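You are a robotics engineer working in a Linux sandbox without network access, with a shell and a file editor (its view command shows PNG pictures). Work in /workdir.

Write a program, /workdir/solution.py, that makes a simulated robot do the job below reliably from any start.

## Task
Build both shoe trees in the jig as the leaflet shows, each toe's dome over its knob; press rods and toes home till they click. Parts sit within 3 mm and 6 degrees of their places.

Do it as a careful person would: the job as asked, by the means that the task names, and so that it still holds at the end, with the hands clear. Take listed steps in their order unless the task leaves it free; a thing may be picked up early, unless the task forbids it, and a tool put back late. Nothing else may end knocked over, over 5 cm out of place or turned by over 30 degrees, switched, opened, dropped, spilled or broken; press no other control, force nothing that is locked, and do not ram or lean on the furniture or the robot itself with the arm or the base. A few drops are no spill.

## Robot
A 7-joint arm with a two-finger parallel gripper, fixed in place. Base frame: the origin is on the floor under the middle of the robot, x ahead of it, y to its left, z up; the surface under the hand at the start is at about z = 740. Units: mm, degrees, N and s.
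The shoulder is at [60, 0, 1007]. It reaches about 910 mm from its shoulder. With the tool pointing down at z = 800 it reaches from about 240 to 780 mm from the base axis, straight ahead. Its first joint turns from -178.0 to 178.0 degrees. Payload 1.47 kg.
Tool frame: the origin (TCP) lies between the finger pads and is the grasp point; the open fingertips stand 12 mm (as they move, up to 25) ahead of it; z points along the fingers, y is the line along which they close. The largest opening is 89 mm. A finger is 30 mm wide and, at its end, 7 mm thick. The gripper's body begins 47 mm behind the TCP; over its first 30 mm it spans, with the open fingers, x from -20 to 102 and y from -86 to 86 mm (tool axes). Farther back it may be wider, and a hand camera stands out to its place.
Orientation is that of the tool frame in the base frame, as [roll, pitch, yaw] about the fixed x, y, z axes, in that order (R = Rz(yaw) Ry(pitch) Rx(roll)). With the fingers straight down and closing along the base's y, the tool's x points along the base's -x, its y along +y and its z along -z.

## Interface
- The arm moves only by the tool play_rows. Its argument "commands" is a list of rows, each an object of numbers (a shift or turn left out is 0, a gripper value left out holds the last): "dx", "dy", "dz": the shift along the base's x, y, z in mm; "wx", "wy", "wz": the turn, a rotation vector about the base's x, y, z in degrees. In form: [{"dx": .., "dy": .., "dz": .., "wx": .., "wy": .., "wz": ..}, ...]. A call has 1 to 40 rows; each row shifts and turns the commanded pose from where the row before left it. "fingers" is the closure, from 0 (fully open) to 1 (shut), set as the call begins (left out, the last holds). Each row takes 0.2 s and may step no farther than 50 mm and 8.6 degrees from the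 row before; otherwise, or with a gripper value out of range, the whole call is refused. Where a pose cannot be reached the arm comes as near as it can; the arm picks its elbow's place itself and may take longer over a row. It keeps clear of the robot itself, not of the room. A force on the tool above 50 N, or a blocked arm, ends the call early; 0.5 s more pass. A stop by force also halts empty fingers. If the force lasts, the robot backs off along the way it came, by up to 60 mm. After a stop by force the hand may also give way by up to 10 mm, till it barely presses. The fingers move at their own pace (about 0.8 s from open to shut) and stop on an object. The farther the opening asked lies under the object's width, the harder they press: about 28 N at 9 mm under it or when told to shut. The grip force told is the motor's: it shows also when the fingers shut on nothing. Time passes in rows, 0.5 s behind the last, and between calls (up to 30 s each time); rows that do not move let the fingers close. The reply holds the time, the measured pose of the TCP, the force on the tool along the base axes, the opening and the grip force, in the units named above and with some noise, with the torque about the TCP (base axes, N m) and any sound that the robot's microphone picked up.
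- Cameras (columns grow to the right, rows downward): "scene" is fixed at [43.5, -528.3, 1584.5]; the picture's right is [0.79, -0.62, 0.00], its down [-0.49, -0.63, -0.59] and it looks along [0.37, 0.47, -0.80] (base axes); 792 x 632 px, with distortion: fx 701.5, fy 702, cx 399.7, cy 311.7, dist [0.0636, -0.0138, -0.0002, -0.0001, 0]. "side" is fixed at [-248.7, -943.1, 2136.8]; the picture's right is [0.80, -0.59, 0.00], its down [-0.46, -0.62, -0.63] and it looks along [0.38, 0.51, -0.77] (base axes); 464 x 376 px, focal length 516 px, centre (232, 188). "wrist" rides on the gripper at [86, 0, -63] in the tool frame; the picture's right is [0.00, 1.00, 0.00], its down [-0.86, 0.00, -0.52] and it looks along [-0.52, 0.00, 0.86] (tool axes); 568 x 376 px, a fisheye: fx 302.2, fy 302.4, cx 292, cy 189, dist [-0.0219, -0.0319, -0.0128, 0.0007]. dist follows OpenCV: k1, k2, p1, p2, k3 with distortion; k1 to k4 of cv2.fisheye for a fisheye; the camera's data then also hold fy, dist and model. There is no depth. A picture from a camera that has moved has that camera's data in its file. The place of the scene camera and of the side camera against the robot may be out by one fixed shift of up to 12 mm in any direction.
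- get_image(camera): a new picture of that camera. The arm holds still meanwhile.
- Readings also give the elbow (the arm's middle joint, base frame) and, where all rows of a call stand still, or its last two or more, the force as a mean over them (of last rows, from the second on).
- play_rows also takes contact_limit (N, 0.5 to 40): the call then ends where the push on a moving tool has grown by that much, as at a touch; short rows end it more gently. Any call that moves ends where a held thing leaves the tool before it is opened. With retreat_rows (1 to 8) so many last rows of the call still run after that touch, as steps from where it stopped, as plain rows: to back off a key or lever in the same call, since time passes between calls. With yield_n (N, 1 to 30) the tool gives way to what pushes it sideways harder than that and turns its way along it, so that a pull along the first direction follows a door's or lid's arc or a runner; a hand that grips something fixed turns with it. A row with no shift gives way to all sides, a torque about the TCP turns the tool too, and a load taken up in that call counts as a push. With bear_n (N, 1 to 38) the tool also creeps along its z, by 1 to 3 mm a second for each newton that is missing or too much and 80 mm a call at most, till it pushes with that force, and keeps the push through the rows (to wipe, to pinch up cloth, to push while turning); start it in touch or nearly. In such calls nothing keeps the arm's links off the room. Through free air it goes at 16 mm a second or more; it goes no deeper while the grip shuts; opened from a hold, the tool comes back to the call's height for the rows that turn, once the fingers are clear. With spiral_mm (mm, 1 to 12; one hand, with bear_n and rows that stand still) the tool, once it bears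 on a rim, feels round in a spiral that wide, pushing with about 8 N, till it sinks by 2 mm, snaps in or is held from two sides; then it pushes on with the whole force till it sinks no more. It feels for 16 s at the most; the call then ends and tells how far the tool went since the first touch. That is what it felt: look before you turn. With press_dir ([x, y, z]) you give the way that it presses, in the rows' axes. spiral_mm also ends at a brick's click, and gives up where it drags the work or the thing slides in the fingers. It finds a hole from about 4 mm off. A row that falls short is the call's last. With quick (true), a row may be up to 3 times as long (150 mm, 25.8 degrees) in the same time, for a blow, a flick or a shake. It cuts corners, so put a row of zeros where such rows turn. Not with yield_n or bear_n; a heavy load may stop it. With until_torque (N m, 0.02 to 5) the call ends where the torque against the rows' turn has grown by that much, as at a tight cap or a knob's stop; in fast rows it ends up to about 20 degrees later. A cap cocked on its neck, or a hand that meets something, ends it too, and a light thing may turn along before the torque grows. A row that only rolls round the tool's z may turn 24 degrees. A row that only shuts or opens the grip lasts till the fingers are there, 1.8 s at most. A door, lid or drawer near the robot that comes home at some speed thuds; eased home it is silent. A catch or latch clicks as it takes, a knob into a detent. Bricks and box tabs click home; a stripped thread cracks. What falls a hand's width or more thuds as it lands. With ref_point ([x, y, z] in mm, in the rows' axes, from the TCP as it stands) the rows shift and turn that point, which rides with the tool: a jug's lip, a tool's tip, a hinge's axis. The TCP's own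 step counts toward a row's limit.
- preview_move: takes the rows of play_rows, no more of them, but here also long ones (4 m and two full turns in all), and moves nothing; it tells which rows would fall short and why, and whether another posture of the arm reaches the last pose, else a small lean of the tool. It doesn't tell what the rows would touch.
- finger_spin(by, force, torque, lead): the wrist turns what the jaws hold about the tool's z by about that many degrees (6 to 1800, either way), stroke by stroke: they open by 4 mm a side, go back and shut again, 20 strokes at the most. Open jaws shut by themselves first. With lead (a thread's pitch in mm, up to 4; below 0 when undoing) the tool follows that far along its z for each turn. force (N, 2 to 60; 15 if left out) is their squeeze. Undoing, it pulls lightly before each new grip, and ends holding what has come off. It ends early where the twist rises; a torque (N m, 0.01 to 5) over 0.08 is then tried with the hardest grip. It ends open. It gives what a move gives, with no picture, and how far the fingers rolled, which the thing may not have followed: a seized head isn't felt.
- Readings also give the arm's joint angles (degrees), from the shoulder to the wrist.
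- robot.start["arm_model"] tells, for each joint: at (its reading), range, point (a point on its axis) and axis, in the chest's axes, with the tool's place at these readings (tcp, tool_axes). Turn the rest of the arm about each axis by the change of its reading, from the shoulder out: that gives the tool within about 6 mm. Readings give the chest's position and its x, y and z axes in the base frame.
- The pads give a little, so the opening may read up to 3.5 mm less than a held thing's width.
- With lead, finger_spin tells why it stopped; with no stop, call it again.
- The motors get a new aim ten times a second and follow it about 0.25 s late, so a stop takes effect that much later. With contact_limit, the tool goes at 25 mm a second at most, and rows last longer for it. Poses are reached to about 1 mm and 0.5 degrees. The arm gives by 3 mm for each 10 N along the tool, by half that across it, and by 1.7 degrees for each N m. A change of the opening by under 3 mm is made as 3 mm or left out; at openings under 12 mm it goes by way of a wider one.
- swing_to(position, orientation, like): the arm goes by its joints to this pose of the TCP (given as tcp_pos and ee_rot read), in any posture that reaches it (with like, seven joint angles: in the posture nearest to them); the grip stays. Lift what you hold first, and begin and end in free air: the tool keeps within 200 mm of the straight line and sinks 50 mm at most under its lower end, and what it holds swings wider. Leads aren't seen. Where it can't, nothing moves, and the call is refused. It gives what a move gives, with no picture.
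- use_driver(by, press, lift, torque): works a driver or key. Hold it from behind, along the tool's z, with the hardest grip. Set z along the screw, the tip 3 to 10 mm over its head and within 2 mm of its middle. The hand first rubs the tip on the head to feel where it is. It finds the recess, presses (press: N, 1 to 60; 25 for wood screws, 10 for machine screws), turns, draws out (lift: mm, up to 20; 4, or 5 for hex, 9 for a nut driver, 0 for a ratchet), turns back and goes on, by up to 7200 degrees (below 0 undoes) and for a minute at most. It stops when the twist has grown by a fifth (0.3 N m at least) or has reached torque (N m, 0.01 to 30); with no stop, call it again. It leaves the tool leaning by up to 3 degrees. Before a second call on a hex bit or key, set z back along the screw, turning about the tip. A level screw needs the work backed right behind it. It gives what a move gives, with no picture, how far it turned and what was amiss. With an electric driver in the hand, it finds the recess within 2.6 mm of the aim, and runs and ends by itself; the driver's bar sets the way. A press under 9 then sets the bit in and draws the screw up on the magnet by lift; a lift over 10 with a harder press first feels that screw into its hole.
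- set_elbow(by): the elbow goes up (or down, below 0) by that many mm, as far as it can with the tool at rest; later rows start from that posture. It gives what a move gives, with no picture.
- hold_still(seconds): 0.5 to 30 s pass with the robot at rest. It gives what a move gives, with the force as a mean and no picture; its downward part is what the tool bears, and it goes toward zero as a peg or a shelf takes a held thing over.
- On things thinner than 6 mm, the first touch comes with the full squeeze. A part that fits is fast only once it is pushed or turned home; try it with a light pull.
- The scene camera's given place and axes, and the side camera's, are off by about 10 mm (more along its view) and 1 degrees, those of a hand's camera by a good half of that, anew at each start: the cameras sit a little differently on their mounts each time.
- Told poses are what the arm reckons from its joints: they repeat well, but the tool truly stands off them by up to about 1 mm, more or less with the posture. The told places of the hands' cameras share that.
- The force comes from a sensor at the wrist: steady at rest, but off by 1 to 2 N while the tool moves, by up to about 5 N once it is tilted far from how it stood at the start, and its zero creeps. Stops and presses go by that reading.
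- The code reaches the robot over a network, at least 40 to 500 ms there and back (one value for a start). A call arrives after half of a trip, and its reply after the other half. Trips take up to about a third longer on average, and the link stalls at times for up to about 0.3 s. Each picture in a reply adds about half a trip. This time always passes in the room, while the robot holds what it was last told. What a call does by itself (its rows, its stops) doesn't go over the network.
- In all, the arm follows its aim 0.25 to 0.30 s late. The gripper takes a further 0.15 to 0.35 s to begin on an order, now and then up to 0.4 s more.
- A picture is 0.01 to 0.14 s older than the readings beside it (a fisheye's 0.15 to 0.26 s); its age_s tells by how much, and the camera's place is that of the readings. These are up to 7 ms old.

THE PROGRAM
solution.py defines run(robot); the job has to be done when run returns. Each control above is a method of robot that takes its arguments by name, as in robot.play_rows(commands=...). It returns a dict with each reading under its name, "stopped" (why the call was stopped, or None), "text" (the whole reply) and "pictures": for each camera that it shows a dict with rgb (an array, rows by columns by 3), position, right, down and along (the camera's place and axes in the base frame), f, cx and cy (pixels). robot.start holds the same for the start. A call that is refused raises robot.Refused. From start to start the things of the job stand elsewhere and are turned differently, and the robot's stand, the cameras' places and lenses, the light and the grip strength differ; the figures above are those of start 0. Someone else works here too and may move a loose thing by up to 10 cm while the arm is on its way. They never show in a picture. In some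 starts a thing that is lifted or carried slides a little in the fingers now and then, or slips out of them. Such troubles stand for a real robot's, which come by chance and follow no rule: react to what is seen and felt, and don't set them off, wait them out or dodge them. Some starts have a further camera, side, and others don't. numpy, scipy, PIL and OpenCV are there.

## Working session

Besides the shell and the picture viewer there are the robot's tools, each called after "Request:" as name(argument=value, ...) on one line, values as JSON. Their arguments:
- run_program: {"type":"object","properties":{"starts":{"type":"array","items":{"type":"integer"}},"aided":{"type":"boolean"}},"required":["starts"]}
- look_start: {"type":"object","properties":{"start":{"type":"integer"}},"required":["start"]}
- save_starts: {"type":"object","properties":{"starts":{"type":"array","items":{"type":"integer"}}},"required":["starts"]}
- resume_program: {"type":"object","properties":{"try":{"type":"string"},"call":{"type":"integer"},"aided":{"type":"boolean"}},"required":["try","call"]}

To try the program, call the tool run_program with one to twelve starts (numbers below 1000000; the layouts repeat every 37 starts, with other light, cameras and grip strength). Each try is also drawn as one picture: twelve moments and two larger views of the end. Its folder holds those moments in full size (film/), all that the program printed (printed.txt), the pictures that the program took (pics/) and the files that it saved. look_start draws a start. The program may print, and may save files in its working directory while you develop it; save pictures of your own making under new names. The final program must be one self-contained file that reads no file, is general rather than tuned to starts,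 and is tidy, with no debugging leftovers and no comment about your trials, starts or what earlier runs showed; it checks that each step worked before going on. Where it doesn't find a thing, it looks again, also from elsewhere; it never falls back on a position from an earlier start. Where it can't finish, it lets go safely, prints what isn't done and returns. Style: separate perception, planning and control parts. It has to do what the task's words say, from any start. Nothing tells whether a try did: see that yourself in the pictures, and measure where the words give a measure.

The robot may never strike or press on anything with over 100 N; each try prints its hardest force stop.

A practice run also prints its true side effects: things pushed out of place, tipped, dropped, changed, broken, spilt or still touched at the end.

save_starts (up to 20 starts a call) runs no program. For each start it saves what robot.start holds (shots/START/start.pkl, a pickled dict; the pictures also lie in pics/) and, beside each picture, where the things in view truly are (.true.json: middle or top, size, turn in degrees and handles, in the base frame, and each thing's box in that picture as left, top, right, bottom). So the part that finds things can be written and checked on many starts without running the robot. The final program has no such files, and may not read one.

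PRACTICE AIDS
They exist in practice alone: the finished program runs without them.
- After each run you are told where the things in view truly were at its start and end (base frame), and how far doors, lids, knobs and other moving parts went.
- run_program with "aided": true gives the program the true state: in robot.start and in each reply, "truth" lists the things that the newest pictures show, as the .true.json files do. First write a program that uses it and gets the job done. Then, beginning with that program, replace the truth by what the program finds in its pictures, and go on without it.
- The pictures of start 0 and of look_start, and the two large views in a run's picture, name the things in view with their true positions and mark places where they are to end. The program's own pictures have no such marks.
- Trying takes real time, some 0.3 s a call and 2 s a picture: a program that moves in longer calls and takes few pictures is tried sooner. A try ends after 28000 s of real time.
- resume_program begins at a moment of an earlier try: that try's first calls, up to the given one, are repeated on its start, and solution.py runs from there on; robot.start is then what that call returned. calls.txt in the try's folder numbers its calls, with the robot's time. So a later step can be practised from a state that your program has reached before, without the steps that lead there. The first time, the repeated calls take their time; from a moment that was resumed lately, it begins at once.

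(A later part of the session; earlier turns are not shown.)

```bash
cd /workdir && cat src/d_plan.py
```

```text
# ======================================================================================
# Planning
# ======================================================================================

class ArmModel:
    """The arm's kinematics, for many postures at once, with the elbow kept on top."""

    def __init__(self, start):
        model = start['arm_model']
        chest = frame(np.array(start['chest axes']).T, start['chest position'])
        self.zero = np.array(model['at'])
        self.points = apply(chest, model['point'])
        self.axes = unit(np.array(model['axis']) @ chest[:3, :3].T)
        self.crosses = np.cross(np.eye(3), self.axes[:, None])
        self.tool = chest @ frame(Rotation.from_matrix(np.array(model['tool_axes']).T).as_matrix(), model['tcp'])
        self.shoulder = self.points[0]
        # Well inside the joints' ranges, and short of a stretched elbow.
        self.low, self.high = (np.array(model['range']) + (12, -12)).T
        self.low[3], self.high[3] = 36.0, 168.0
        self.low[4], self.high[4] = -125.0, 125.0

    def forward(self, joints):
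        """The tool's poses, and a point on and the direction of each joint's axis."""
        angles = np.radians(np.atleast_2d(joints) - self.zero)[..., None, None]
        turns = np.eye(3) + np.sin(angles) * self.crosses + (1 - np.cos(angles)) * (self.crosses @ self.crosses)
        link = np.tile(np.eye(4), (len(angles), 1, 1))
        points, axes = np.empty((2, len(angles), 7, 3))
        for k in range(7):
            points[:, k], axes[:, k] = link[:, :3, :3] @ self.points[k] + link[:, :3, 3], link[:, :3, :3] @ self.axes[k]
            link[:, :3, :3] = link[:, :3, :3] @ turns[:, k]
            link[:, :3, 3] = points[:, k] - link[:, :3, :3] @ self.points[k]
        return link @ self.tool, points, axes

    def solve_near(self, poses, near):
        """Joint angles for the poses, next to the given ones; not a number where there are none."""
        joints, found = np.array(near, float), np.full((len(poses), 7), np.nan)
        joints[:, 2] = 0.0
        wrists = poses[:, :3, 3] - 247 * poses[:, :3, 2] - self.shoulder
        open_ = np.flatnonzero((np.linalg.norm(wrists, axis=1) < 725) & ~np.isnan(joints[:, 0]))
        for _ in range(25):
            if not len(open_):
                break
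            reached, points, axes = self.forward(joints[open_])
            twist = Rotation.from_matrix(poses[open_, :3, :3] @ reached[:, :3, :3].swapaxes(1, 2)).as_rotvec()
            error = np.c_[(poses[open_] - reached)[:, :3, 3] / 300, twist]
            there = np.abs(error).max(1) < 5e-4
            found[open_[there]] = joints[open_[there]]
            slopes = np.concatenate([np.cross(axes, reached[:, None, :3, 3] - points) / 300, axes], 2)
            slopes[:, 2] = 0
            steps = (slopes @ np.linalg.solve(slopes.swapaxes(1, 2) @ slopes + 1e-4 * np.eye(6), error[..., None]))[..., 0]
            joints[open_] += np.degrees(steps) / np.maximum(1.0, 2 * np.abs(steps).max(1, keepdims=True))
            joints[:, 3] = np.maximum(joints[:, 3], self.low[3] - 5)
            open_ = open_[~there]
        found[:, 6] = wrap(found[:, 6])
        found[np.any((found < self.low) | (found > self.high), axis=1)] = np.nan
        return found

    def solve(self, poses):
        """Joint angles for the poses; not a number where they are out of reach."""
        bearings = heading((poses[:, :3, 3] - 247 * poses[:, :3, 2] - self.shoulder).T)
        found = np.full((len(poses), 7), np.nan)
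        for twist, bend in ((0, 60), (0, -30)):
            open_ = np.isnan(found[:, 0])
            near = np.tile([0.0, 20, 0, 110, twist, bend, 0], (open_.sum(), 1))
            near[:, 0] = bearings[open_]
            rest = self.forward(near)[0][:, :3, :3].swapaxes(1, 2) @ poses[open_, :3, :3]
            near[:, 6] = np.degrees(np.arctan2(rest[:, 1, 0] - rest[:, 0, 1], rest[:, 0, 0] + rest[:, 1, 1]))
            found[open_] = self.solve_near(poses[open_], near)
        return found

    @staticmethod
    def strain(joints):
        """A cost for postures near a joint's end, a stretched elbow or a straight wrist."""
        _, _, _, elbow, twist, bend, roll = np.abs(joints).T
        excess = (roll - 120) / 30, (55 - elbow) / 15, (elbow - 152) / 15, (20 - bend) / 8, (twist - 80) / 30
        return np.maximum(excess, 0).sum(0)


def finger_balls(opening):
    """Balls (x, y, z, radius) in the tool frame that fill the fingers."""
    tip, inner = fingertip(opening), opening / 2
    balls = []
    for side in (-1, 1):
        balls += [(x, side * (inner + 3.5), tip - 2.0, 2.0) for x in (-13.5, 13.5)]
        balls += [(x, side * (inner + 3.5), tip - z, 3.5) for x in (-12, -4, 4, 12) for z in (3.5, 12)]
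        balls += [(x, side * (inner + 6.5), tip - z, 6.5) for x in (-9, 0, 9) for z in (22, 32)]
    return np.array(balls)


def body_balls(opening):
    """Likewise for the fingers' links, the gripper's body, the camera and the wrist."""
    tip, inner = fingertip(opening), opening / 2
    balls = [(0, 0, -135, 45), (0, 0, -175, 48), (0, 0, -215, 46), (0, 0, -260, 50), (88, 0, -68, 21), (60, 0, -98, 14)]
    for side in (-1, 1):
        balls += [(x, side * (inner + 11), tip - 45, 9) for x in (-7, 7)]
        balls += [(0, side * (inner + 28), tip - 60, 13), (0, side * (inner / 2 + 40), -80, 14), (0, side * 50, -165, 14)]
        balls += [(0, side * y, -67, 20) for y in (9, 28)] + [(0, side * 22, -100, 30)]
        balls += [(-50, side * 12, z, 19) for z in (-88, -120)]
    return np.array(balls, float)


def hand_balls(opening):
    return np.vstack([finger_balls(opening), body_balls(opening)])


def balls_of(shape, pose):
    """Balls that fill a shape at a pose."""
    low, high = shape.points.min(0), shape.points.max(0)
    radius = min(9.0, (high - low).min() / 2)
    lines = [np.linspace(a + radius, b - radius, int((b - a - radius) / 14) + 1) for a, b in zip(low, high)]
    centres = np.array(list(itertools.product(*lines)))
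    return np.c_[apply(pose, centres), np.full(len(centres), radius)]


class Obstacles:
    """The boxes of things, which the hand and what it holds keep clear of."""

    def __init__(self, things):
        self.boxes = [box for thing in things for box in thing.boxes]

    def gaps(self, centres, radii):
        """For each set of balls, the least room to a box, up to 30 mm."""
        least = np.full(len(centres), 30.0)
        middles = centres.mean(1)
        sizes = (np.linalg.norm(centres - middles[:, None], axis=2) + radii).max(1, initial=0)
        for pose, half in self.boxes:
            near = box_distance(middles, pose, half) < sizes + 30
            least[near] = np.minimum(least[near], (box_distance(centres[near], pose, half) - radii).min(1))
        return least

    def room(self, poses, balls):
        """For each pose of the tool, the room between balls in its frame and the boxes."""
        return self.gaps(balls[:, :3] @ poses[:, :3, :3].swapaxes(1, 2) + poses[:, None, :3, 3], balls[:, 3])

    def forearm_room(self, arm, joints):
        points = arm.forward(joints)[1]
        centres = np.linspace(points[:, 4], points[:, 3], 5, axis=1)
        return np.minimum(self.gaps(centres, 55.0), centres[..., 2].min(1) - 55 - TABLE_Z)


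def lowest(poses, balls):
    """For each pose of the tool, the height of the lowest point of balls in its frame."""
    return (poses[:, 2, :3] @ balls[:, :3].T - balls[:, 3]).min(1) + poses[:, 2, 3]


def box_distance(points, pose, half):
    excess = np.abs((points - pose[:3, 3]) @ pose[:3, :3]) - half
    return np.linalg.norm(np.maximum(excess, 0), axis=-1) + np.minimum(excess.max(-1), 0)


class Router:
    """Finds ways through free air."""

    def __init__(self, arm):
        self.arm = arm

    def raised(self, joints, height):
        """A posture with the tool turned alike but lifted to a height, drawn in or out as far as reach demands."""
        pose = self.arm.forward(joints)[0][0]
        if pose[2, 3] >= height:
            return joints
        inward = unit((self.arm.shoulder - pose[:3, 3]) * (1, 1, 0))
        poses = np.array([moved(pose, (height - pose[2, 3]) * Z + pull * inward) for pull in (0, 20, 45, 80, 130, -40, -90)])
        found = self.arm.solve_near(poses, [joints] * len(poses))
        found = found[np.abs(found[:, 6] - joints[6]) < 90]
        return found[0] if len(found) else joints

    def route(self, start, goal, obstacles, balls):
        """Postures along the lowest clear way from one posture to another; None if there is none."""
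        for height in (0, 850, 880, 910, 945, 985, 1030, 1080, 1140, 1200, 1280):
            stations = [start, self.raised(start, height), self.raised(goal, height), goal]
            way = np.vstack([np.linspace(a, b, 2 + int(np.abs(a - b).max() / 1.5)) for a, b in zip(stations, stations[1:])])
            poses = self.arm.forward(way)[0]
            room = np.minimum.reduce([obstacles.room(poses, balls), (lowest(poses, balls) - TABLE_Z) / 3,
                                      obstacles.forearm_room(self.arm, way)])
            needed = [room[end] - 2 + np.linalg.norm(poses[:, :3, 3] - poses[end, :3, 3], axis=1) / 10 for end in (0, -1)]
            if np.all(room >= np.minimum(22, np.minimum(*needed))):
                return way
        return None


def tool_down(yaw, lean=0.0):
    """The tool pointing down with its camera towards the yaw, and leaning its fingers that way by so much."""
    return turn(Z, yaw) @ turn(Y, -lean) @ turn(X, 180)


def looking_at(target, yaw, lean, range_):
    """The tool's pose that has a point in the middle of the hand camera's picture."""
    tool = tool_down(yaw, lean)
    return moved(tool, target - apply(tool @ MOUNT, (0, 0, range_)))


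# ---- Grips, and how to get a thing from one pose to another with them ----------------

BACK_OFF = 75.0                # the hand comes and goes along its fingers, from this far back
REGRASP_COST = 3.0


@dataclass
class Grip:
    pose: np.ndarray           # the tool in the thing's frame
    width: float               # of the thing between the pads
    opening: float             # of the fingers as they come and go
    cost: float
    fits: bool = True          # whether the thing may be built in with this grip, or only handled


def grips_at(point, closing, leans, width, opening, depth, cost=0.0, aside=0.0, fits=True, both_ways=True):
    """Grips that have a point of the thing so deep between the pads, and so far aside towards their leading corner.

    The pads close along the heading given; with no lean the fingers point along the thing's -z.
    """
    grips = []
    for yaw, lean in itertools.product((closing + 90, closing - 90)[:1 + both_ways], leans):
        tool = moved(tool_down(yaw, lean), point) @ shift(aside * np.sign(lean), 0, depth - fingertip(width))
        grips.append(Grip(tool, width, opening, cost + min(abs(lean), 45) / 40 * fits, fits))
    return grips


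def either_side(*leans):
    return sorted({side * lean for lean in leans for side in (-1, 1)})


def leaves_room(shape, grip):
    """Whether the gripper's body stays clear of the thing that it holds."""
    balls = body_balls(grip.opening)
    return (np.linalg.norm(apply(grip.pose, balls[:, :3])[:, None] - shape.points, axis=2) - balls[:, 3:]).min() > 3


def make_grips():
    all_round = range(-180, 180, 15)
    slight, strong, square = either_side(0, 10, 20), either_side(30, 45), either_side(90)
    heel = (grips_at((0, -4, -12), 0, slight + strong, 54, 72, 12)
            + grips_at((0, 9, -14), 90, slight + strong, 60.5, 78, 10, cost=1.5)
            + grips_at((0, -4, -32), 0, all_round, 54, 72, 10, cost=1.0, fits=False)
            + grips_at((0, 2.5, -42), 90, either_side(*range(60, 181, 15)), 46.5, 66, 10, cost=1.0, fits=False))
    toe = (grips_at((0, -8, 76), 0, slight, 74, 88.8, 10)
           + grips_at((0, -7, 60), 0, strong, 76, 88.8, 10)
           + grips_at((0, -2, 84), 90, slight, 37, 60, 14, cost=2.0, fits=False)
           + grips_at((0, -7, 55), 0, range(-180, 180, 10), 77, 88.8, 10, cost=0.5, fits=False)
           + grips_at((0, 1, 45), 90, either_side(45, 60, 75), 45, 66, 14, cost=1.5, fits=False))
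    for roll in either_side(12, 24):
        toe += grips_at((0, -7, 35), roll, either_side(75, 90, 105), 77, 88.8, 14, cost=1 + abs(roll) / 8, fits=False)
    rod = (grips_at((0, 0, 42), 0, slight + strong, 7, 20, 14, both_ways=False)
           + grips_at((0, 0, 12), 0, square, 7, 20, 2.3, cost=1.0, both_ways=False))
    spring = (grips_at((0, 0, 12), 0, slight + strong, 13.6, 26, 10, both_ways=False)
              + grips_at((0, 0, 5), 0, square, 13.6, 26, 5, cost=1.0, both_ways=False))
    ferrule = (grips_at((0, 0, 0), 0, [0], 16, 28, 4.3, both_ways=False)
               + grips_at((0, 0, 0), 0, square, 16, 28, 6, cost=1.5, both_ways=False))
    for lean, aside, depth in ((10, 6, 2.8), (20, 8, 2.0), (45, 11, 2.2)):
        ferrule += grips_at((0, 0, 0), 0, either_side(lean), 16, 28, depth, lean / 40, aside, both_ways=False)
    return {shape: [grip for grip in grips if leaves_room(shape, grip)]
            for shape, grips in ((HEEL, heel), (TOE, toe), (ROD, rod), (SPRING, spring), (FERRULE, ferrule))}


GRIPS = make_grips()


def alike_poses(shape, pose):
    """The poses in which a shape fills the same place."""
    if not shape.round:
        return pose[None]
    across = np.cross(pose[:3, 2], Z)
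    if np.linalg.norm(across) > 0.5:
        pose = pose @ turn(Z, heading(across @ pose[:3, :3]))
    return np.array([pose @ turn(X, flip) @ turn(Z, spin) for flip in (0, 180) for spin in range(0, 360, 15)])


@dataclass
class Transfer:
    """The next move for a thing: the tool's pose that takes it, the grip, and whether that grip can build it in."""
    tool: np.ndarray
    grip: Grip
    final: bool
    cost: float


class Planner:
    """Chooses grips, and places to put a thing down for a new grip, among the things as they stand."""

    def __init__(self, arm, obstacles, table):
        self.arm, self.obstacles, self.table = arm, obstacles, table

    def tool_costs(self, tools, width, opening, rise):
        """What it costs to take or leave a thing with the tool at each pose; infinite where it cannot be done."""
        costs = np.full(len(tools), np.inf)
        fingers, body = np.vstack([finger_balls(width), finger_balls(opening)]), body_balls(opening)
        left = np.flatnonzero((tools[:, 2, 2] < 0.1) & (lowest(tools, fingers) > TABLE_Z + 0.9)
                              & (lowest(tools, body) > TABLE_Z + 8))
        joints = self.arm.solve(tools[left])
        strain = self.arm.strain(joints)
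        for stations in (tools[left] @ shift(z=-BACK_OFF), shift(z=rise) @ tools[left]):
            others = self.arm.solve_near(stations, joints)
            strain = np.maximum(strain, self.arm.strain(others)) + np.where(np.abs(others - joints).max(1) < 45, 0, np.nan)
        left, joints, strain = (values[~np.isnan(strain)] for values in (left, joints, strain))
        room = self.obstacles.forearm_room(self.arm, joints)
        for way in ([tools[left] @ shift(z=-back) for back in np.linspace(0, BACK_OFF, 4)]
                    + [shift(z=up) @ tools[left] for up in (rise / 2, rise)]):
            room = np.minimum.reduce([room, self.obstacles.room(way, fingers), self.obstacles.room(way, body) - 3])
        tight = np.minimum(room, lowest(tools[left], body) - TABLE_Z - 5)
        costs[left] = np.where(room > 1.5, strain + np.maximum(0, 12 - tight) / 5 + (1 + tools[left, 2, 2]), np.inf)
        return costs

    def grip_costs(self, poses, grips, rise):
        """The same for a thing at each pose (rows) and each grip (columns)."""
        costs = np.empty((len(poses), len(grips)))
        for size in {(grip.width, grip.opening) for grip in grips}:
            columns = [k for k, grip in enumerate(grips) if (grip.width, grip.opening) == size]
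            tools = poses[:, None] @ np.array([grips[k].pose for k in columns])
            costs[:, columns] = self.tool_costs(tools.reshape(-1, 4, 4), *size, rise).reshape(len(poses), -1)
        return costs

    def free_spots(self, shape, near, count=6):
        """Open places on the table within easy reach."""
        grid = np.mgrid[-700:701:25, -700:701:25].reshape(2, -1).T
        spots = np.c_[grid + self.arm.shoulder[:2], np.full(len(grid), TABLE_Z + 10)]
        reach = np.linalg.norm(grid, axis=1)
        edge = np.array([inside_by(self.table, spot) for spot in spots])
        room = np.min([box_distance(spots, *box) for box in self.obstacles.boxes], axis=0)
        merit = np.minimum(np.minimum(room, edge + 20), 140) - np.abs(reach - 520) / 4 - np.linalg.norm(spots - near, axis=1) / 15
        merit[(room < shape.radius + 10) | (edge < shape.radius + 15) | (reach < 330) | (reach > 680)] = -np.inf
        chosen = []
        while len(chosen) < count and np.isfinite(merit.max()):
            chosen.append(spots[merit.argmax()])
            merit[np.linalg.norm(spots - chosen[-1], axis=1) < 90] = -np.inf
        return chosen

    def fitting_costs(self, shape, goal, rise):
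        grips = GRIPS[shape]
        costs = self.grip_costs(alike_poses(shape, goal), grips, rise).min(0)
        return np.where([grip.fits for grip in grips], costs, np.inf)

    def stopovers(self, shape, near, fitting):
        """Poses to put a thing down in, the cost of finishing from each, and that of finishing with each grip."""
        rests = ['upright'] * (shape is not ROD and shape is not SPRING) if shape.round else shape.rests
        yaws = [0] if shape.round else range(0, 360, 20)
        poses = [shape.resting(rest, *spot[:2], yaw) for spot in self.free_spots(shape, near) for rest in rests for yaw in yaws]
        if not poses:
            return [], np.zeros(0), fitting
        alike = np.array([alike_poses(shape, pose) for pose in poses])
        costs = self.grip_costs(alike.reshape(-1, 4, 4), GRIPS[shape], 30).reshape(*alike.shape[:2], -1).min(1)
        own, holding = np.array([grip.cost for grip in GRIPS[shape]]), fitting
        for _ in range(3):
            standing = (costs + own + holding).min(1) + REGRASP_COST
            holding = np.minimum(fitting, (costs + standing[:, None]).min(0))
        return poses, standing, holding

    def transfer(self, thing, lift, goal, rise):
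        """The best way to take up a thing that is to go to the goal; None if there is none."""
        grips, poses = GRIPS[thing.shape], alike_poses(thing.shape, thing.pose)
        taking = self.grip_costs(poses, grips, lift) + [grip.cost for grip in grips]
        fitting = holding = self.fitting_costs(thing.shape, goal, rise)
        if (taking + fitting).min() > taking.min() + REGRASP_COST:
            holding = self.stopovers(thing.shape, thing.centre, fitting)[2]
        costs = taking + holding
        pose, grip = np.unravel_index(costs.argmin(), costs.shape)
        if np.isinf(costs[pose, grip]):
            return None
        return Transfer(poses[pose] @ grips[grip].pose, grips[grip], holding[grip] == fitting[grip], costs[pose, grip])

    def leaving(self, shape, held, grip, poses, rise):
        """For a thing held at a pose in the tool frame: the cost of leaving it at each pose, and the tool's pose."""
        tools = np.array([alike_poses(shape, pose) for pose in poses]) @ inverse(held)
        costs = self.tool_costs(tools.reshape(-1, 4, 4), grip.width, grip.opening, rise).reshape(len(poses), -1)
        return costs.min(1), tools[np.arange(len(poses)), costs.argmin(1)]

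    def stopover(self, shape, held, grip, near, goal, rise):
        """The tool's pose for putting down a held thing so that it can best be taken on to the goal; or None."""
        poses, standing, _ = self.stopovers(shape, near, self.fitting_costs(shape, goal, rise))
        if not poses:
            return None
        costs, tools = self.leaving(shape, held, grip, [moved(pose, 4 * Z) for pose in poses], 30)
        costs = costs + np.minimum(standing, 50)
        return moved(tools[costs.argmin()], -4 * Z) if np.isfinite(costs.min()) else None
```

```bash
cd /workdir && cat src/e_control.py src/f_job.py dev/x3.py dev/build.py dev/S.py dev/show.py
```

```text
# ======================================================================================
# Control
# ======================================================================================

class Trouble(Exception):
    """A step did not go as planned."""


STILL = np.zeros(6)


def step_between(start, end):
    return np.r_[(end - start)[:3, 3], rotation_between(start, end)]


def stepped(pose, step):
    return moved(turned_about(pose, pose[:3, 3], step[3:]), step[:3])


class Hand:
    """Moves the robot, and keeps its latest readings and the pose that it was last sent to."""

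    def __init__(self, robot):
        self.robot = robot
        self.mount_error = np.eye(4)
        self._read(robot.start)

    def _read(self, reply, aim=None):
        """Takes in a reply. The aim is what the rows add up to, where that is known; readings in free air improve it."""
        self.reply = reply
        self.pose = frame(Rotation.from_euler('xyz', reply['ee_rot'], degrees=True).as_matrix(), reply['tcp_pos'])
        self.joints = np.array(reply['joint angles'])
        self.opening = reply['gripper_width']
        self.force = np.array(reply['ft_force'])
        if aim is None or distance(aim[:3, 3], self.pose[:3, 3]) > 15:
            self.aim, self._readings = self.pose, 1
        else:
            self.aim = aim
        return reply

    def rows(self, steps, **options):
        """Plays steps (shift and rotation vector each), in as many calls as it takes; tells why it stopped."""
        for first in range(0, len(steps), 40):
            batch = steps[first:first + 40]
            rows = [dict(zip(('dx', 'dy', 'dz', 'wx', 'wy', 'wz'), map(float, step))) for step in batch]
            reply = self.robot.play_rows(commands=rows, **options)
            as_told = not reply['stopped'] and not {'bear_n', 'yield_n'} & set(options)
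            self._read(reply, functools.reduce(stepped, batch, self.aim) if as_told else None)
            if reply['stopped']:
                break
        return self.reply['stopped']

    def follow(self, poses, stride=40.0, swing=7.5, **options):
        """Goes along closely spaced poses, easing in and out; the stride and the swing are a row's most."""
        poses = [self.aim, *poses]
        steps = [step_between(a, b) for a, b in zip(poses, poses[1:])]
        effort = np.cumsum([0] + [max(np.linalg.norm(s[:3]) / stride, np.linalg.norm(s[3:]) / swing) + 1e-6 for s in steps])
        pace = np.ones(int(np.ceil(effort[-1])) + 1)
        pace[[0, -1]] = 0.5
        stations = [self.aim]
        for at in np.cumsum(pace) / pace.sum() * effort[-1]:
            k = min(np.searchsorted(effort, at), len(steps)) - 1
            stations.append(stepped(poses[k], steps[k] * (at - effort[k]) / (effort[k + 1] - effort[k])))
        return self.rows([step_between(a, b) for a, b in zip(stations, stations[1:])] + [STILL], **options)

    def line(self, pose, stride=20.0, **options):
        return self.follow([pose], stride, **options)

    def trust_reading(self):
        """After a move through free air, the measured pose tells of the aim, give or take the joints' play."""
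        self._readings = min(self._readings + 1, 5) if distance(self.aim[:3, 3], self.pose[:3, 3]) < 1.8 else 1
        self.aim = stepped(self.aim, step_between(self.aim, self.pose) / self._readings)

    def press(self, force, depth):
        """Pushes straight down, till a click, the force or the depth, and eases off; tells whether it clicked.

        The arm bends aside under load, so each step also takes the tool back to the line that it began on.
        """
        start, aim, clicked = self.pose, self.aim, False
        for _ in range(40):
            if clicked or self.force[2] > force or start[2, 3] - self.pose[2, 3] > depth:
                break
            step = 0.8 * step_between(self.pose, start)
            step[2] = -np.clip((force + 1 - self.force[2]) / 3, 0.5, 1.8)
            stopped = self.rows([step])
            clicked = 'snap' in self.reply.get('heard', '')
            if stopped:
                break
        self.line(moved(aim, (self.pose[2, 3] - start[2, 3]) * Z), 3)
        return clicked

    def set_opening(self, opening):
        self.rows([STILL] * 3, fingers=float(np.clip(1 - opening / 88.8, 0, 1)))

    def swing(self, pose, joints):
        """Goes by the joints into a posture; tells whether the robot found a way there."""
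        angles = Rotation.from_matrix(pose[:3, :3]).as_euler('xyz', degrees=True)
        try:
            self._read(self.robot.swing_to(position=pose[:3, 3].tolist(), orientation=angles.tolist(), like=joints.tolist()))
        except self.robot.Refused:
            return False
        return not self.reply['stopped']

    def picture(self, camera='wrist'):
        data = self.robot.get_image(camera=camera)['pictures'][camera]
        return Picture(data, self.pose, self.opening, self.mount_error) if camera == 'wrist' else Picture(data)


# ======================================================================================
# The job
# ======================================================================================

PEDESTAL = Shape('pedestal', [(rectangle(1, 1, 0), 'any')], [((-150, -90, -600), (85, 90, 60))])


class Worker:
    """Looks, moves and handles things, and keeps track of what stands where."""

    def __init__(self, robot):
        self.hand = Hand(robot)
        self.arm = ArmModel(robot.start)
        self.router = Router(self.arm)
        self.things = [Thing(PEDESTAL, shift(*self.arm.shoulder))]
        self.table = self.jig = self.rack = None
        self.held = None

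    def others(self, without=None):
        return [thing for thing in self.things if thing is not without and thing is not self.held]

    def obstacles(self, without=None):
        return Obstacles(self.others(without))

    def planner(self, without=None):
        return Planner(self.arm, self.obstacles(without), self.table)

    def straighten_arm(self):
        """Brings the elbow back on top, from where it has wandered."""
        joints = self.hand.joints
        if abs(joints[2]) > 20:
            upright = self.arm.solve_near(self.hand.pose[None], [joints + joints[2] * np.eye(7)[0]])[0]
            if not np.isnan(upright[0]):
                self.hand.swing(self.hand.pose, upright)

    def travel(self, pose):
        """Goes to a pose through free air."""
        hand, balls = self.hand, hand_balls(self.hand.opening)
        if self.held:
            balls = np.vstack([balls, balls_of(self.held.shape, self.held.pose)])
        goal = self.arm.solve(pose[None])[0]
        way = None if np.isnan(goal[0]) else self.router.route(hand.joints, goal, self.obstacles(), balls)
        if way is None:
            raise Trouble('there is no clear way')
        stopped = hand.follow([*self.arm.forward(way[1:-1])[0], pose], 30.0 if self.held else 40.0)
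        if stopped or distance(hand.pose[:3, 3], pose[:3, 3]) > 4:
            raise Trouble(f'the arm did not get there ({stopped})')
        hand.trust_reading()

    def view(self, pose):
        self.straighten_arm()
        self.travel(pose)
        return self.hand.picture()

    def views(self, poses):
        pictures = []
        for pose in poses:
            try:
                pictures.append(self.view(pose))
            except Trouble as e:
                print('view', e)
        return pictures

    def survey(self):
        hand = self.hand
        jig = find_jig(Picture(hand.robot.start['pictures']['scene']))[0]
        hand.line(moved(hand.pose, (1130 - hand.pose[2, 3]) * Z), 40)
        away = heading(-jig[:, 1])
        poses = [looking_at(apply(jig, (x, 0, 0)), away, 30, 440) for x in (0, -400, -200, 0, 200, 400)]
        hand.swing(poses[0], self.arm.solve(poses[0][None])[0])
        wide = self.views(poses[1:])
        hand.mount_error, jig, _ = calibrate(wide, jig, hand.mount_error)
        for picture in wide:
            picture.correct(hand.mount_error)
        self.jig = Thing(JIG, jig)
        self.table = find_table(wide)
        self.things += [self.jig, Thing(LEAFLET, find_leaflet(wide, jig))]
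        self.rack = find_rack(wide, self.things[1:], self.table)
        self.things += [self.rack] + racked(ROD, self.rack.pose) + racked(SPRING, self.rack.pose)
        first = self.rack.pose
        self.things += find_things(wide, [HEEL, TOE], self.things[1:], self.table, 4)
        self.things += find_things(wide, [FERRULE], self.things[1:], self.table, 4)
        close = self.views([looking_at(apply(jig, 25 * Z), away + yaw, lean, 240)
                            for yaw, lean in ((-125, 0), (-65, 10), (0, 30), (0, 0), (65, 10), (125, 0))])
        hand.mount_error, self.jig.pose, fit = calibrate(wide + close, jig, hand.mount_error)
        print('cal', fit.values[:6].round(2), self.jig.pose[:3, 3].round(1), round(fit.support, 2))
        for picture in wide + close:
            picture.correct(hand.mount_error)
        for thing in self.things[3:]:
            if thing.shape in (ROD, SPRING):
                thing.pose = self.rack.pose @ inverse(first) @ thing.pose
            else:
                views = [picture for picture in wide + close if picture.has_view_of(thing.centre)]
                thing.pose = refine(views, thing.shape, thing.pose, thing.shape.on_table, (8, 4, 2), self.others(thing))[0]
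import pickle
np.set_printoptions(suppress=True,precision=1,linewidth=200)
LOG=[]; robot_keys=('t','tcp_pos','ee_rot','ft_force','torque','gripper_width','finger_force','joint angles','elbow','stopped','text','pictures','chest position','chest axes',"joints allow a turn about the tool's z of")
def snap(w,tag,items):
    d=w.hand.robot.get_image(camera='wrist')['pictures']['wrist']; LOG.append((tag,d,w.hand.pose,w.hand.opening,w.hand.mount_error,[(s.name,p) for s,p in items]))
    pickle.dump(LOG,open('log.pkl','wb'))
    return Picture(d,w.hand.pose,w.hand.opening,w.hand.mount_error)
def say(w,tag): r=w.hand.reply; print(f"{r['t']:.0f}",tag,w.hand.pose[:3,3],'F',w.hand.force,'w',r['gripper_width'],r['finger_force'],(r['stopped'] or '').replace('the force on the tool changed by as much as was asked; the commanded pose now lies on the row\'s line, as far along as the tool got','TOUCH'),{k:v for k,v in r.items() if k not in robot_keys and 'stopped' not in k})
def pick(w,thing,lift,goal,rise):
    h=w.hand; t0=__import__('time').time()
    tr=w.planner(thing).transfer(thing,lift,goal,rise); g=tr.grip
    print('plan',thing.shape.name,round(tr.cost,2),tr.final,g.width,tr.tool[:3,2],round(__import__('time').time()-t0,1))
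    h.set_opening(g.opening); w.straighten_arm(); w.travel(tr.tool@shift(z=-BACK_OFF))
    pic=snap(w,'pre',[(thing.shape,thing.pose)])
    sp=thing.shape.on_table if thing.shape not in (ROD,SPRING) else (2,2,.3,.3,.3,.1)
    new,fit=refine([pic],thing.shape,thing.pose,sp,(6,3,2),w.others(thing)); print(' fit',fit.values,round(fit.support,2),fit.edges)
    tool=new@inverse(thing.pose)@tr.tool; thing.pose=new
    h.line(tool@shift(z=-BACK_OFF+10)); h.trust_reading()
    h.line(tool,5,contact_limit=6); say(w,' down')
    at=h.pose
    h.set_opening(0); say(w,' shut')
    held=inverse(at)@thing.pose
    h.line(moved(h.aim,lift*Z),10); say(w,' lift'); h.trust_reading()
    pic=snap(w,'held',[(thing.shape,h.pose@held)])
    new,fit=refine([pic],thing.shape,h.pose@held,(2,2,2,2,5,3),(8,4,2),axes=h.pose); print(' held',fit.values,round(fit.support,2),fit.edges,fit.spread)
    if thing.shape in (HEEL,TOE): held=inverse(h.pose)@new
    thing.pose=held; w.held=thing
    return tr
def leave(w,grip):
    h=w.hand; th=w.held; th.pose=h.pose@th.pose; w.held=None
    h.set_opening(grip.opening); h.line(h.aim@shift(z=-BACK_OFF)); say(w,' left'); return th
def of(w,shape): return [t for t in w.things if t.shape is shape and not t.fitted]
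def run(robot):
    w=Worker(robot); w.survey(); h=w.hand
    heels=[]; rods=[]
    for x in (-SOCKET_X,SOCKET_X)[:1]:
        goal=w.jig.pose@shift(x,0,85)
        tr=pick(w,of(w,HEEL)[0],30,goal,45)
        tool=w.planner().leaving(HEEL,w.held.pose,tr.grip,[goal],45)[1][0]
        w.travel(moved(tool,45*Z)); snap(w,'over',[(HEEL,h.pose@w.held.pose),(JIG,w.jig.pose)])
        h.line(moved(tool,5*Z),5,contact_limit=6); say(w,' in')
        h.line(moved(tool,-8*Z),1,contact_limit=5); say(w,' in'); print(inverse(w.jig.pose)@h.pose@w.held.pose)
        th=leave(w,tr.grip); th.fitted=True; heels.append(th)
        pic=snap(w,'after',[(HEEL,th.pose)]); th.pose,fit=refine([pic],HEEL,th.pose,(2,2,1,1,1,3),(6,3,2),w.others(th)); print(fit.values,fit.support,(inverse(w.jig.pose)@th.pose)[:3,3])
    for x in (-14,14):
        top=heels[0].pose@shift(x,0,0); goal=top@shift(z=54.5-25)
        tr=pick(w,of(w,ROD)[0],35,goal,35)
        tool=w.planner().leaving(ROD,w.held.pose,tr.grip,[goal],35)[1][0]
        w.travel(moved(tool,40*Z)); pic=snap(w,'over',[(ROD,h.pose@w.held.pose),(HEEL,heels[0].pose)])
        pic.clear[pic.covered([apply(h.pose@w.held.pose,ROD.points)],4)]=0
        new,fit=refine([pic],HEEL,heels[0].pose,(2,2,.2,.2,.2,2),(4,2),w.others(heels[0])); print(fit.values,fit.support); tool=new@inverse(heels[0].pose)@tool; heels[0].pose=new; top=new@shift(x,0,0)
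        h.line(moved(tool,28*Z),5); h.trust_reading()
        def tip(): r=apply(inverse(top)@h.pose@w.held.pose,[(0,0,-54.5),(0,0,54.5)]).ravel(); print('   tip',r); return r[2]
        h.line(moved(tool,-15*Z),1,contact_limit=6); say(w,' in')
        if tip()>-2:
            h.rows([STILL]*5,bear_n=10,spiral_mm=4,press_dir=[0,0,-1]); say(w,' spiral'); tip()
        if x==14:
            print(h.press(20,4)); say(w,' relax'); tip()
        th=leave(w,tr.grip); th.fitted=True; th.pose=goal; rods.append(th)
        if x==-14:
            h.set_opening(0); P=h.aim.copy(); P[:3,3]=th.pose[:3,3]+(54.5+24+12)*Z
            h.line(P); h.line(moved(P,-30*Z),1,contact_limit=5); say(w,' touch'); print('   ',apply(inverse(top)@h.pose,(0,0,24)))
            print(h.press(38,4)); say(w,' off'); print('   ',apply(inverse(top)@h.pose,(0,0,24)))
            h.line(moved(P,50*Z))
        snap(w,'pressed',[(ROD,th.pose)])
    for shape,z,lift,rise in ((SPRING,22.5,50,92),(FERRULE,51,25,47)):
      for x in (-14,14):
        top=heels[0].pose@shift(x,0,0); goal=top@shift(z=z)
        tr=pick(w,of(w,shape)[0],lift,goal,rise)
        tool=w.planner().leaving(shape,w.held.pose,tr.grip,[goal],rise)[1][0]
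        w.travel(moved(tool,rise*Z)); pic=snap(w,'over',[(shape,h.pose@w.held.pose),(HEEL,heels[0].pose)]+[(ROD,r.pose) for r in rods])
        h.line(moved(tool,(rise-20)*Z),1,contact_limit=4); say(w,' on'); print('   ',(inverse(goal)@h.pose@w.held.pose)[:3,3])
        if not h.reply['stopped']:
            h.line(moved(tool,4*Z),5,contact_limit=4); say(w,' in'); h.line(moved(tool,-4*Z),1,contact_limit=3); say(w,' in'); print('   ',(inverse(goal)@h.pose@w.held.pose)[:3,3])
        th=leave(w,tr.grip); th.fitted=True; th.pose=goal
        snap(w,'after',[(shape,th.pose)])
    toe=of(w,TOE)[0]; goal=heels[0].pose@shift(z=57)
    stack=[t for t in w.things if t.fitted]
    for k in range(3):
        near=toe.centre
        tr=pick(w,toe,30,goal,36)
        if tr.final: break
        tool=w.planner().stopover(TOE,toe.pose,tr.grip,near,goal,36); print('stop',(tool@toe.pose)[:3,2:].T,tool[:3,2])
        w.travel(moved(tool,30*Z)); snap(w,'over',[(TOE,h.pose@toe.pose)])
        h.line(moved(tool,5*Z),5,contact_limit=5); h.line(moved(tool,-5*Z),1,contact_limit=4); say(w,' put'); print((h.pose@toe.pose)[:3,3])
        leave(w,tr.grip); snap(w,'after',[(TOE,toe.pose)])
    tool=w.planner().leaving(TOE,w.held.pose,tr.grip,[goal],36)[1][0]
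    w.travel(moved(tool,50*Z))
    for k in range(3):
        pic=snap(w,'over',[(TOE,h.pose@w.held.pose),(HEEL,heels[0].pose)]+[(ROD,r.pose) for r in rods])
        new,fit=refine([pic],TOE,h.pose@w.held.pose,(2,1,3,2,4,3),(6,3,2),axes=h.pose); print(' held',fit.values,round(fit.support,2),fit.edges,fit.spread,h.opening); w.held.pose=inverse(h.pose)@new
        h.robot.hold_still(seconds=4)
    tool=goal@inverse(w.held.pose); h.line(moved(tool,32*Z),5); h.trust_reading()
    h.line(moved(tool,-30*Z),1,contact_limit=5); say(w,' in'); print('   ',(inverse(heels[0].pose)@h.pose@w.held.pose)[:3,3])
    rows=h.rows
    def rr(*a,**k): r=rows(*a,**k); say(w,'  p'); return r
    if (inverse(heels[0].pose)@h.pose@w.held.pose)[2,3]<75:
        h.rows=rr; print(h.press(38,15)); h.rows=rows; print('   ',(inverse(heels[0].pose)@h.pose@w.held.pose)[:3,3])
    snap(w,'in',[(TOE,h.pose@w.held.pose)])
    leave(w,tr.grip); snap(w,'after',[(TOE,toe.pose)])
import glob,sys
def source(extra=None,parts=None):
    s=''.join(open(f).read() for f in sorted(glob.glob('/workdir/src/?_*.py')) if parts is None or f.split('/')[-1][0] in parts)
    return s+('\n\n'+open(extra).read() if extra else '')
if __name__=='__main__':
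    open('/workdir/solution.py','w').write(source(sys.argv[1] if len(sys.argv)>1 else None))
import sys,glob,json,pickle,time; sys.path.insert(0,'/workdir/dev')
import build
open('/workdir/dev/_sol.py','w').write(build.source())
from _sol import *
import _sol
from mont import mont
from truth import truth,start
np.set_printoptions(suppress=True,precision=2,linewidth=200)
def draw(pic,items,k=1,gain=1.0):
    im=cv2.resize(np.clip(pic.rgb[...,::-1]*gain,0,255).astype(np.uint8),None,fx=k,fy=k,interpolation=cv2.INTER_CUBIC)
    cs=cv2.findContours(cv2.resize(1-pic.clear,None,fx=k,fy=k,interpolation=0),cv2.RETR_LIST,cv2.CHAIN_APPROX_NONE)[0]; cv2.drawContours(im,cs,-1,(90,0,90),1)
    for shape,pose in items:
        P=model_edges(shape,apply(inverse(pose),pic.eye))[0]
        for u in pic.project(apply(pose,P)): cv2.circle(im,tuple((((u+.5)*k-.5)*16).astype(int)),10,(0,255,0),-1,cv2.LINE_AA,4)
    return im
def tool_of(r): return frame(Rotation.from_euler('xyz',r['ee_rot'],degrees=True).as_matrix(),r['tcp_pos'])
import sys; sys.path.insert(0,'/workdir/dev')
from S import *
SH={s.name:s for s in (HEEL,TOE,ROD,SPRING,FERRULE,JIG,RACK,LEAFLET)}
def load(run):
    return [(tag,Picture(d,tool,op,me),[(SH[n],p) for n,p in items]) for tag,d,tool,op,me,items in pickle.load(open(run+'/log.pkl','rb'))]
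if __name__=='__main__':
    L=load(sys.argv[1]); idx=eval(sys.argv[2]) if len(sys.argv)>2 else range(len(L)); cols=int(sys.argv[3]) if len(sys.argv)>3 else 4
    crop=int(sys.argv[4]) if len(sys.argv)>4 else 90
    mont([draw(L[i][1],L[i][2])[:,crop:568-crop] for i in idx],'/workdir/out/m1.png',cols,labels=[f'{i} {L[i][0]}' for i in idx])
```

```bash
cd /workdir && ls runs/014_start4 && cat runs/014_start4/printed.txt | cut -c1-220 | tail -90 && python3 dev/show.py runs/014_start4 "range(-8,0)" 4; nproc
```

```text
calls.txt
film
film.png
log.pkl
pics
printed.txt
solution.py
223  down [615.8  82.3 815.8] F [0.  0.1 0.3] w 26.1 0.1  {}
225  shut [615.8  82.3 816. ] F [0.3 0.  0.3] w 13.5 28.4  {'mean force': [0.2, 0.03, 0.32]}
227  lift [616.1  81.4 865.8] F [0.1 0.6 0. ] w 13.2 28.1  {}
 held [ 0.2  0.6  0.8 -0.3 -5.6 -0.1] 0.84 16 [1.4 0.5 1.4 1.4 1.3 3. ]
240  on [452.2 325.7 944.8] F [0.1 0.2 0.1] w 13.2 28.1  {}
    [ 0.1  0.7 71.3]
244  in [451.7 326.1 876.8] F [ 0.5  0.2 -0.2] w 13.2 28.1  {}
246  in [452.  326.1 873.8] F [0.1 0.  0.3] w 13.2 28.2 stopped in row 7: TOUCH {}
    [0.5 0.1 0.3]
250  left [452.  325.6 948.9] F [-0.2 -0.3 -0.1] w 26.1 0.1  {}
plan spring 1.83 True 13.6 [ 0.  0. -1.] 0.2
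 fit [ 0.3 -0.8 -0.   0.   0.  -0. ] 0.94 50
265  down [589.5 110.6 816. ] F [-0.2  0.   0.1] w 26.1 0.0  {}
267  shut [589.8 110.4 816.2] F [ 0.2 -0.5  0. ] w 13.2 27.4  {'mean force': [0.26, -0.25, -0.03]}
270  lift [589.8 110.2 866.2] F [0.2 0.1 0. ] w 13.2 27.9  {}
 held [-1.2  0.   0.2  0.3 -8.2 -0.2] 0.82 18 [1.4 0.3 1.3 0.9 1.4 3. ]
283  on [432.8 346.5 945.1] F [ 0.1 -0.1  0.2] w 13.2 28.4  {}
    [ 0.2  0.8 71.3]
287  in [432.8 346.9 877.3] F [-0.7  0.2  0.2] w 13.2 28.4  {}
289  in [432.9 346.9 874.3] F [-0.7  0.2  0.2] w 13.2 27.7 stopped in row 7: TOUCH {}
    [ 0.4 -0.1  0.5]
293  left [433.4 346.8 949.6] F [ 0.   0.3 -0.4] w 26.4 0.1  {}
plan ferrule 1.7 True 16 [-0. -0. -1.] 0.1
 fit [ 0.3  0.2 -0.  -0.   0.  -9.9] 0.98 30
305  down [302.5 268.7 765.4] F [-0.2  0.1  0. ] w 26.4 0.1  {}
307  shut [302.5 268.7 765.6] F [-0.1  0.1  0.2] w 15.6 28.2  {'mean force': [-0.1, 0.03, 0.04]}
309  lift [302.5 268.6 790.9] F [ 0.1  0.1 -0.2] w 15.6 27.9  {}
 held [-0.5  0.8  0.5  0.   1.2 -0.1] 1.0 15 [1.  0.3 1.  2.  4.2 2.9]
320  on [451.9 325.2 922.9] F [ 0.   0.1 -0.1] w 15.3 27.6  {}
    [-0.3  0.4 27.2]
322  in [451.8 325.1 899.5] F [-0.2 -0.2  0.1] w 15.3 28.1  {}
324  in [452.3 325.5 896.7] F [-0.2  0.2  0.3] w 15.3 27.5 stopped in row 8: TOUCH {}
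    [-0.4 -0.3  1. ]
328  left [451.5 325.1 971.6] F [ 0.3 -0.3 -0.1] w 28.5 0.1  {}
plan ferrule 1.98 True 16 [-0. -0. -1.] 0.1
 fit [-0.2  0.2 -0.  -0.  -0.   0.5] 1.0 29
343  down [236.6 287.6 765.3] F [ 0.4  0.1 -0.4] w 28.5 0.0  {}
345  shut [236.5 287.8 765.3] F [ 0.4 -0.1 -0.3] w 15.9 28.2  {'mean force': [0.39, -0.11, -0.25]}
347  lift [236.8 287.9 790.6] F [-0.2  0.2 -0.7] w 15.9 27.7  {}
 held [-0.2  0.5  0.5  0.   0.2  0. ] 1.0 16 [1.  0.3 1.  2.  4.3 2.9]
357  on [432.1 346.8 922.4] F [ 0.2  0.  -0.2] w 14.7 27.6  {}
    [ 0.5  0.3 26.7]
359  in [432.1 346.8 899.8] F [-0.1 -0.2 -0.3] w 14.7 28.0  {}
361  in [432.5 346.9 896.2] F [0.3 0.2 0.1] w 14.7 27.9 stopped in row 7: TOUCH {}
    [ 0.3 -0.2  0.5]
365  left [432.3 346.8 971.3] F [0.1 0.3 0. ] w 27.9 0.0  {}
plan toe 8.14 False 77 [-0.1  0.1 -1. ] 1.1
 fit [ 0.  -0.1  0.6  0.8  1.4  0.5] 0.98 311
378  down [ 89.1 598.4 769.7] F [0.5 0.6 0. ] w 88.8 0.1  {}
380  shut [ 89.1 598.4 770.2] F [0.4 0.6 0.1] w 75.9 27.6  {'mean force': [0.29, 0.57, 0.15]}
382  lift [ 89.2 598.7 799.8] F [ 0.4 -0.2 -1. ] w 75.9 27.5  {}
 held [ 0.3  0.6  0.4 -0.1 -0.1  0.1] 0.98 385 [0.1 0.  0.1 0.2 0.1 0.1]
stop [[ -1.    0.2  -0.2]
 [119.7 589.4 773.5]] [ 0.1 -0.  -1. ]
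393  put [ 66.1 599.4 771.5] F [-0.3  0.6 -0.2] w 75.9 27.8 stopped in row 10: TOUCH {}
[120.5 590.3 772.6]
396  left [ 60.9 599.6 846.7] F [ 0.   0.4 -0.4] w 88.8 0.0  {}
plan toe 4.63 False 77 [ 0.5 -0.1 -0.8] 1.1
 fit [-0.4 -1.4 -1.1  6.1 -1.1 -0.4] 0.93 276
411  down [ 63.  597.5 770.3] F [-0.1 -0.5 -0.2] w 88.8 0.0  {}
414  shut [ 62.7 597.6 770.7] F [-0.2 -0.4 -0.1] w 76.5 27.6  {'mean force': [-0.21, -0.43, -0.1]}
416  lift [ 63.  597.7 800.6] F [ 0.   0.3 -1.1] w 76.5 27.7  {}
 held [ 0.1  1.1  0.5 -0.3 -0.1 -0.2] 0.88 152 [0.2 0.1 0.2 0.2 0.1 0.3]
stop [[ -0.    0.    1. ]
 [ 12.4 674.5 740. ]] [-0.9  0.2 -0.3]
428  put [ 25.4 672.5 796.3] F [0.  1.1 0. ] w 76.5 27.3 stopped in row 11: TOUCH {}
[ 13.1 675.  739.8]
432  left [ 94.4 660.  822.1] F [ 0.2  1.1 -0.7] w 88.5 0.0  {}
plan toe 0.0 True 74 [ 0. -0. -1.] 0.1
 fit [ 0.4 -0.6 -0.7  0.1  0.   0.1] 0.99 269
450  down [ 21.4 673.1 821.3] F [ 0.2 -0.1  0.3] w 88.5 0.1  {}
452  shut [ 21.9 673.2 821.3] F [ 0.  -0.3  0.3] w 72.0 27.3  {'mean force': [0.03, -0.17, 0.19]}
454  lift [ 21.3 673.  850.7] F [ 0.1 -0.4 -1.1] w 72.0 27.1  {}
 held [ 1.3  0.4 -0.2  0.2 -0.1  0.2] 0.99 279 [0.1 0.1 0.1 0.1 0.1 0.2]
 held [-0.  -0.  -0.   0.1 -0.1  0. ] 0.98 277 [0.1 0.1 0.2 0.1 0.1 0.2] 72.0
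 held [-0.   0.   0.1  0.   0.1  0. ] 0.98 278 [0.1 0.1 0.2 0.1 0.1 0.2] 72.0
 held [-0. -0.  0.  0.  0.  0.] 0.98 278 [0.1 0.1 0.2 0.1 0.1 0.2] 72.0
484  in [448.6 340.5 970.7] F [ 0.6 -0.6  0.8] w 70.8 24.1 stopped in row 30: TOUCH {}
    [-2.2 -0.3 63.5]
485   p [448.3 340.8 970.9] F [ 1.1 -1.1  2.6] w 70.8 24.0  {}
486   p [448.9 340.6 970. ] F [ 1.3 -0.8  4.2] w 70.8 24.1  {}
487   p [448.9 341.3 969.7] F [ 0.6 -1.2  6.4] w 70.8 24.6  {}
488   p [448.7 340.6 969.6] F [ 0.5 -0.6  9. ] w 70.8 24.0  {}
489   p [448.6 340.8 969.5] F [ 0.4 -1.  10.7] w 70.8 24.0  {}
490   p [448.9 340.5 968.8] F [ 0.6 -0.9 12.5] w 70.8 24.1  {}
491   p [449.5 341.4 968.4] F [ 0.5 -0.8 14.6] w 70.8 24.2  {'heard': 'snap'}
493   p [448.4 339.9 968.5] F [ 2.5 -1.3  1.2] w 70.8 23.8  {}
True
    [-2.6  0.3 61.3]
498  left [ 446.7  342.1 1043.5] F [0.  0.1 0.3] w 88.8 0.1  {}
2
```

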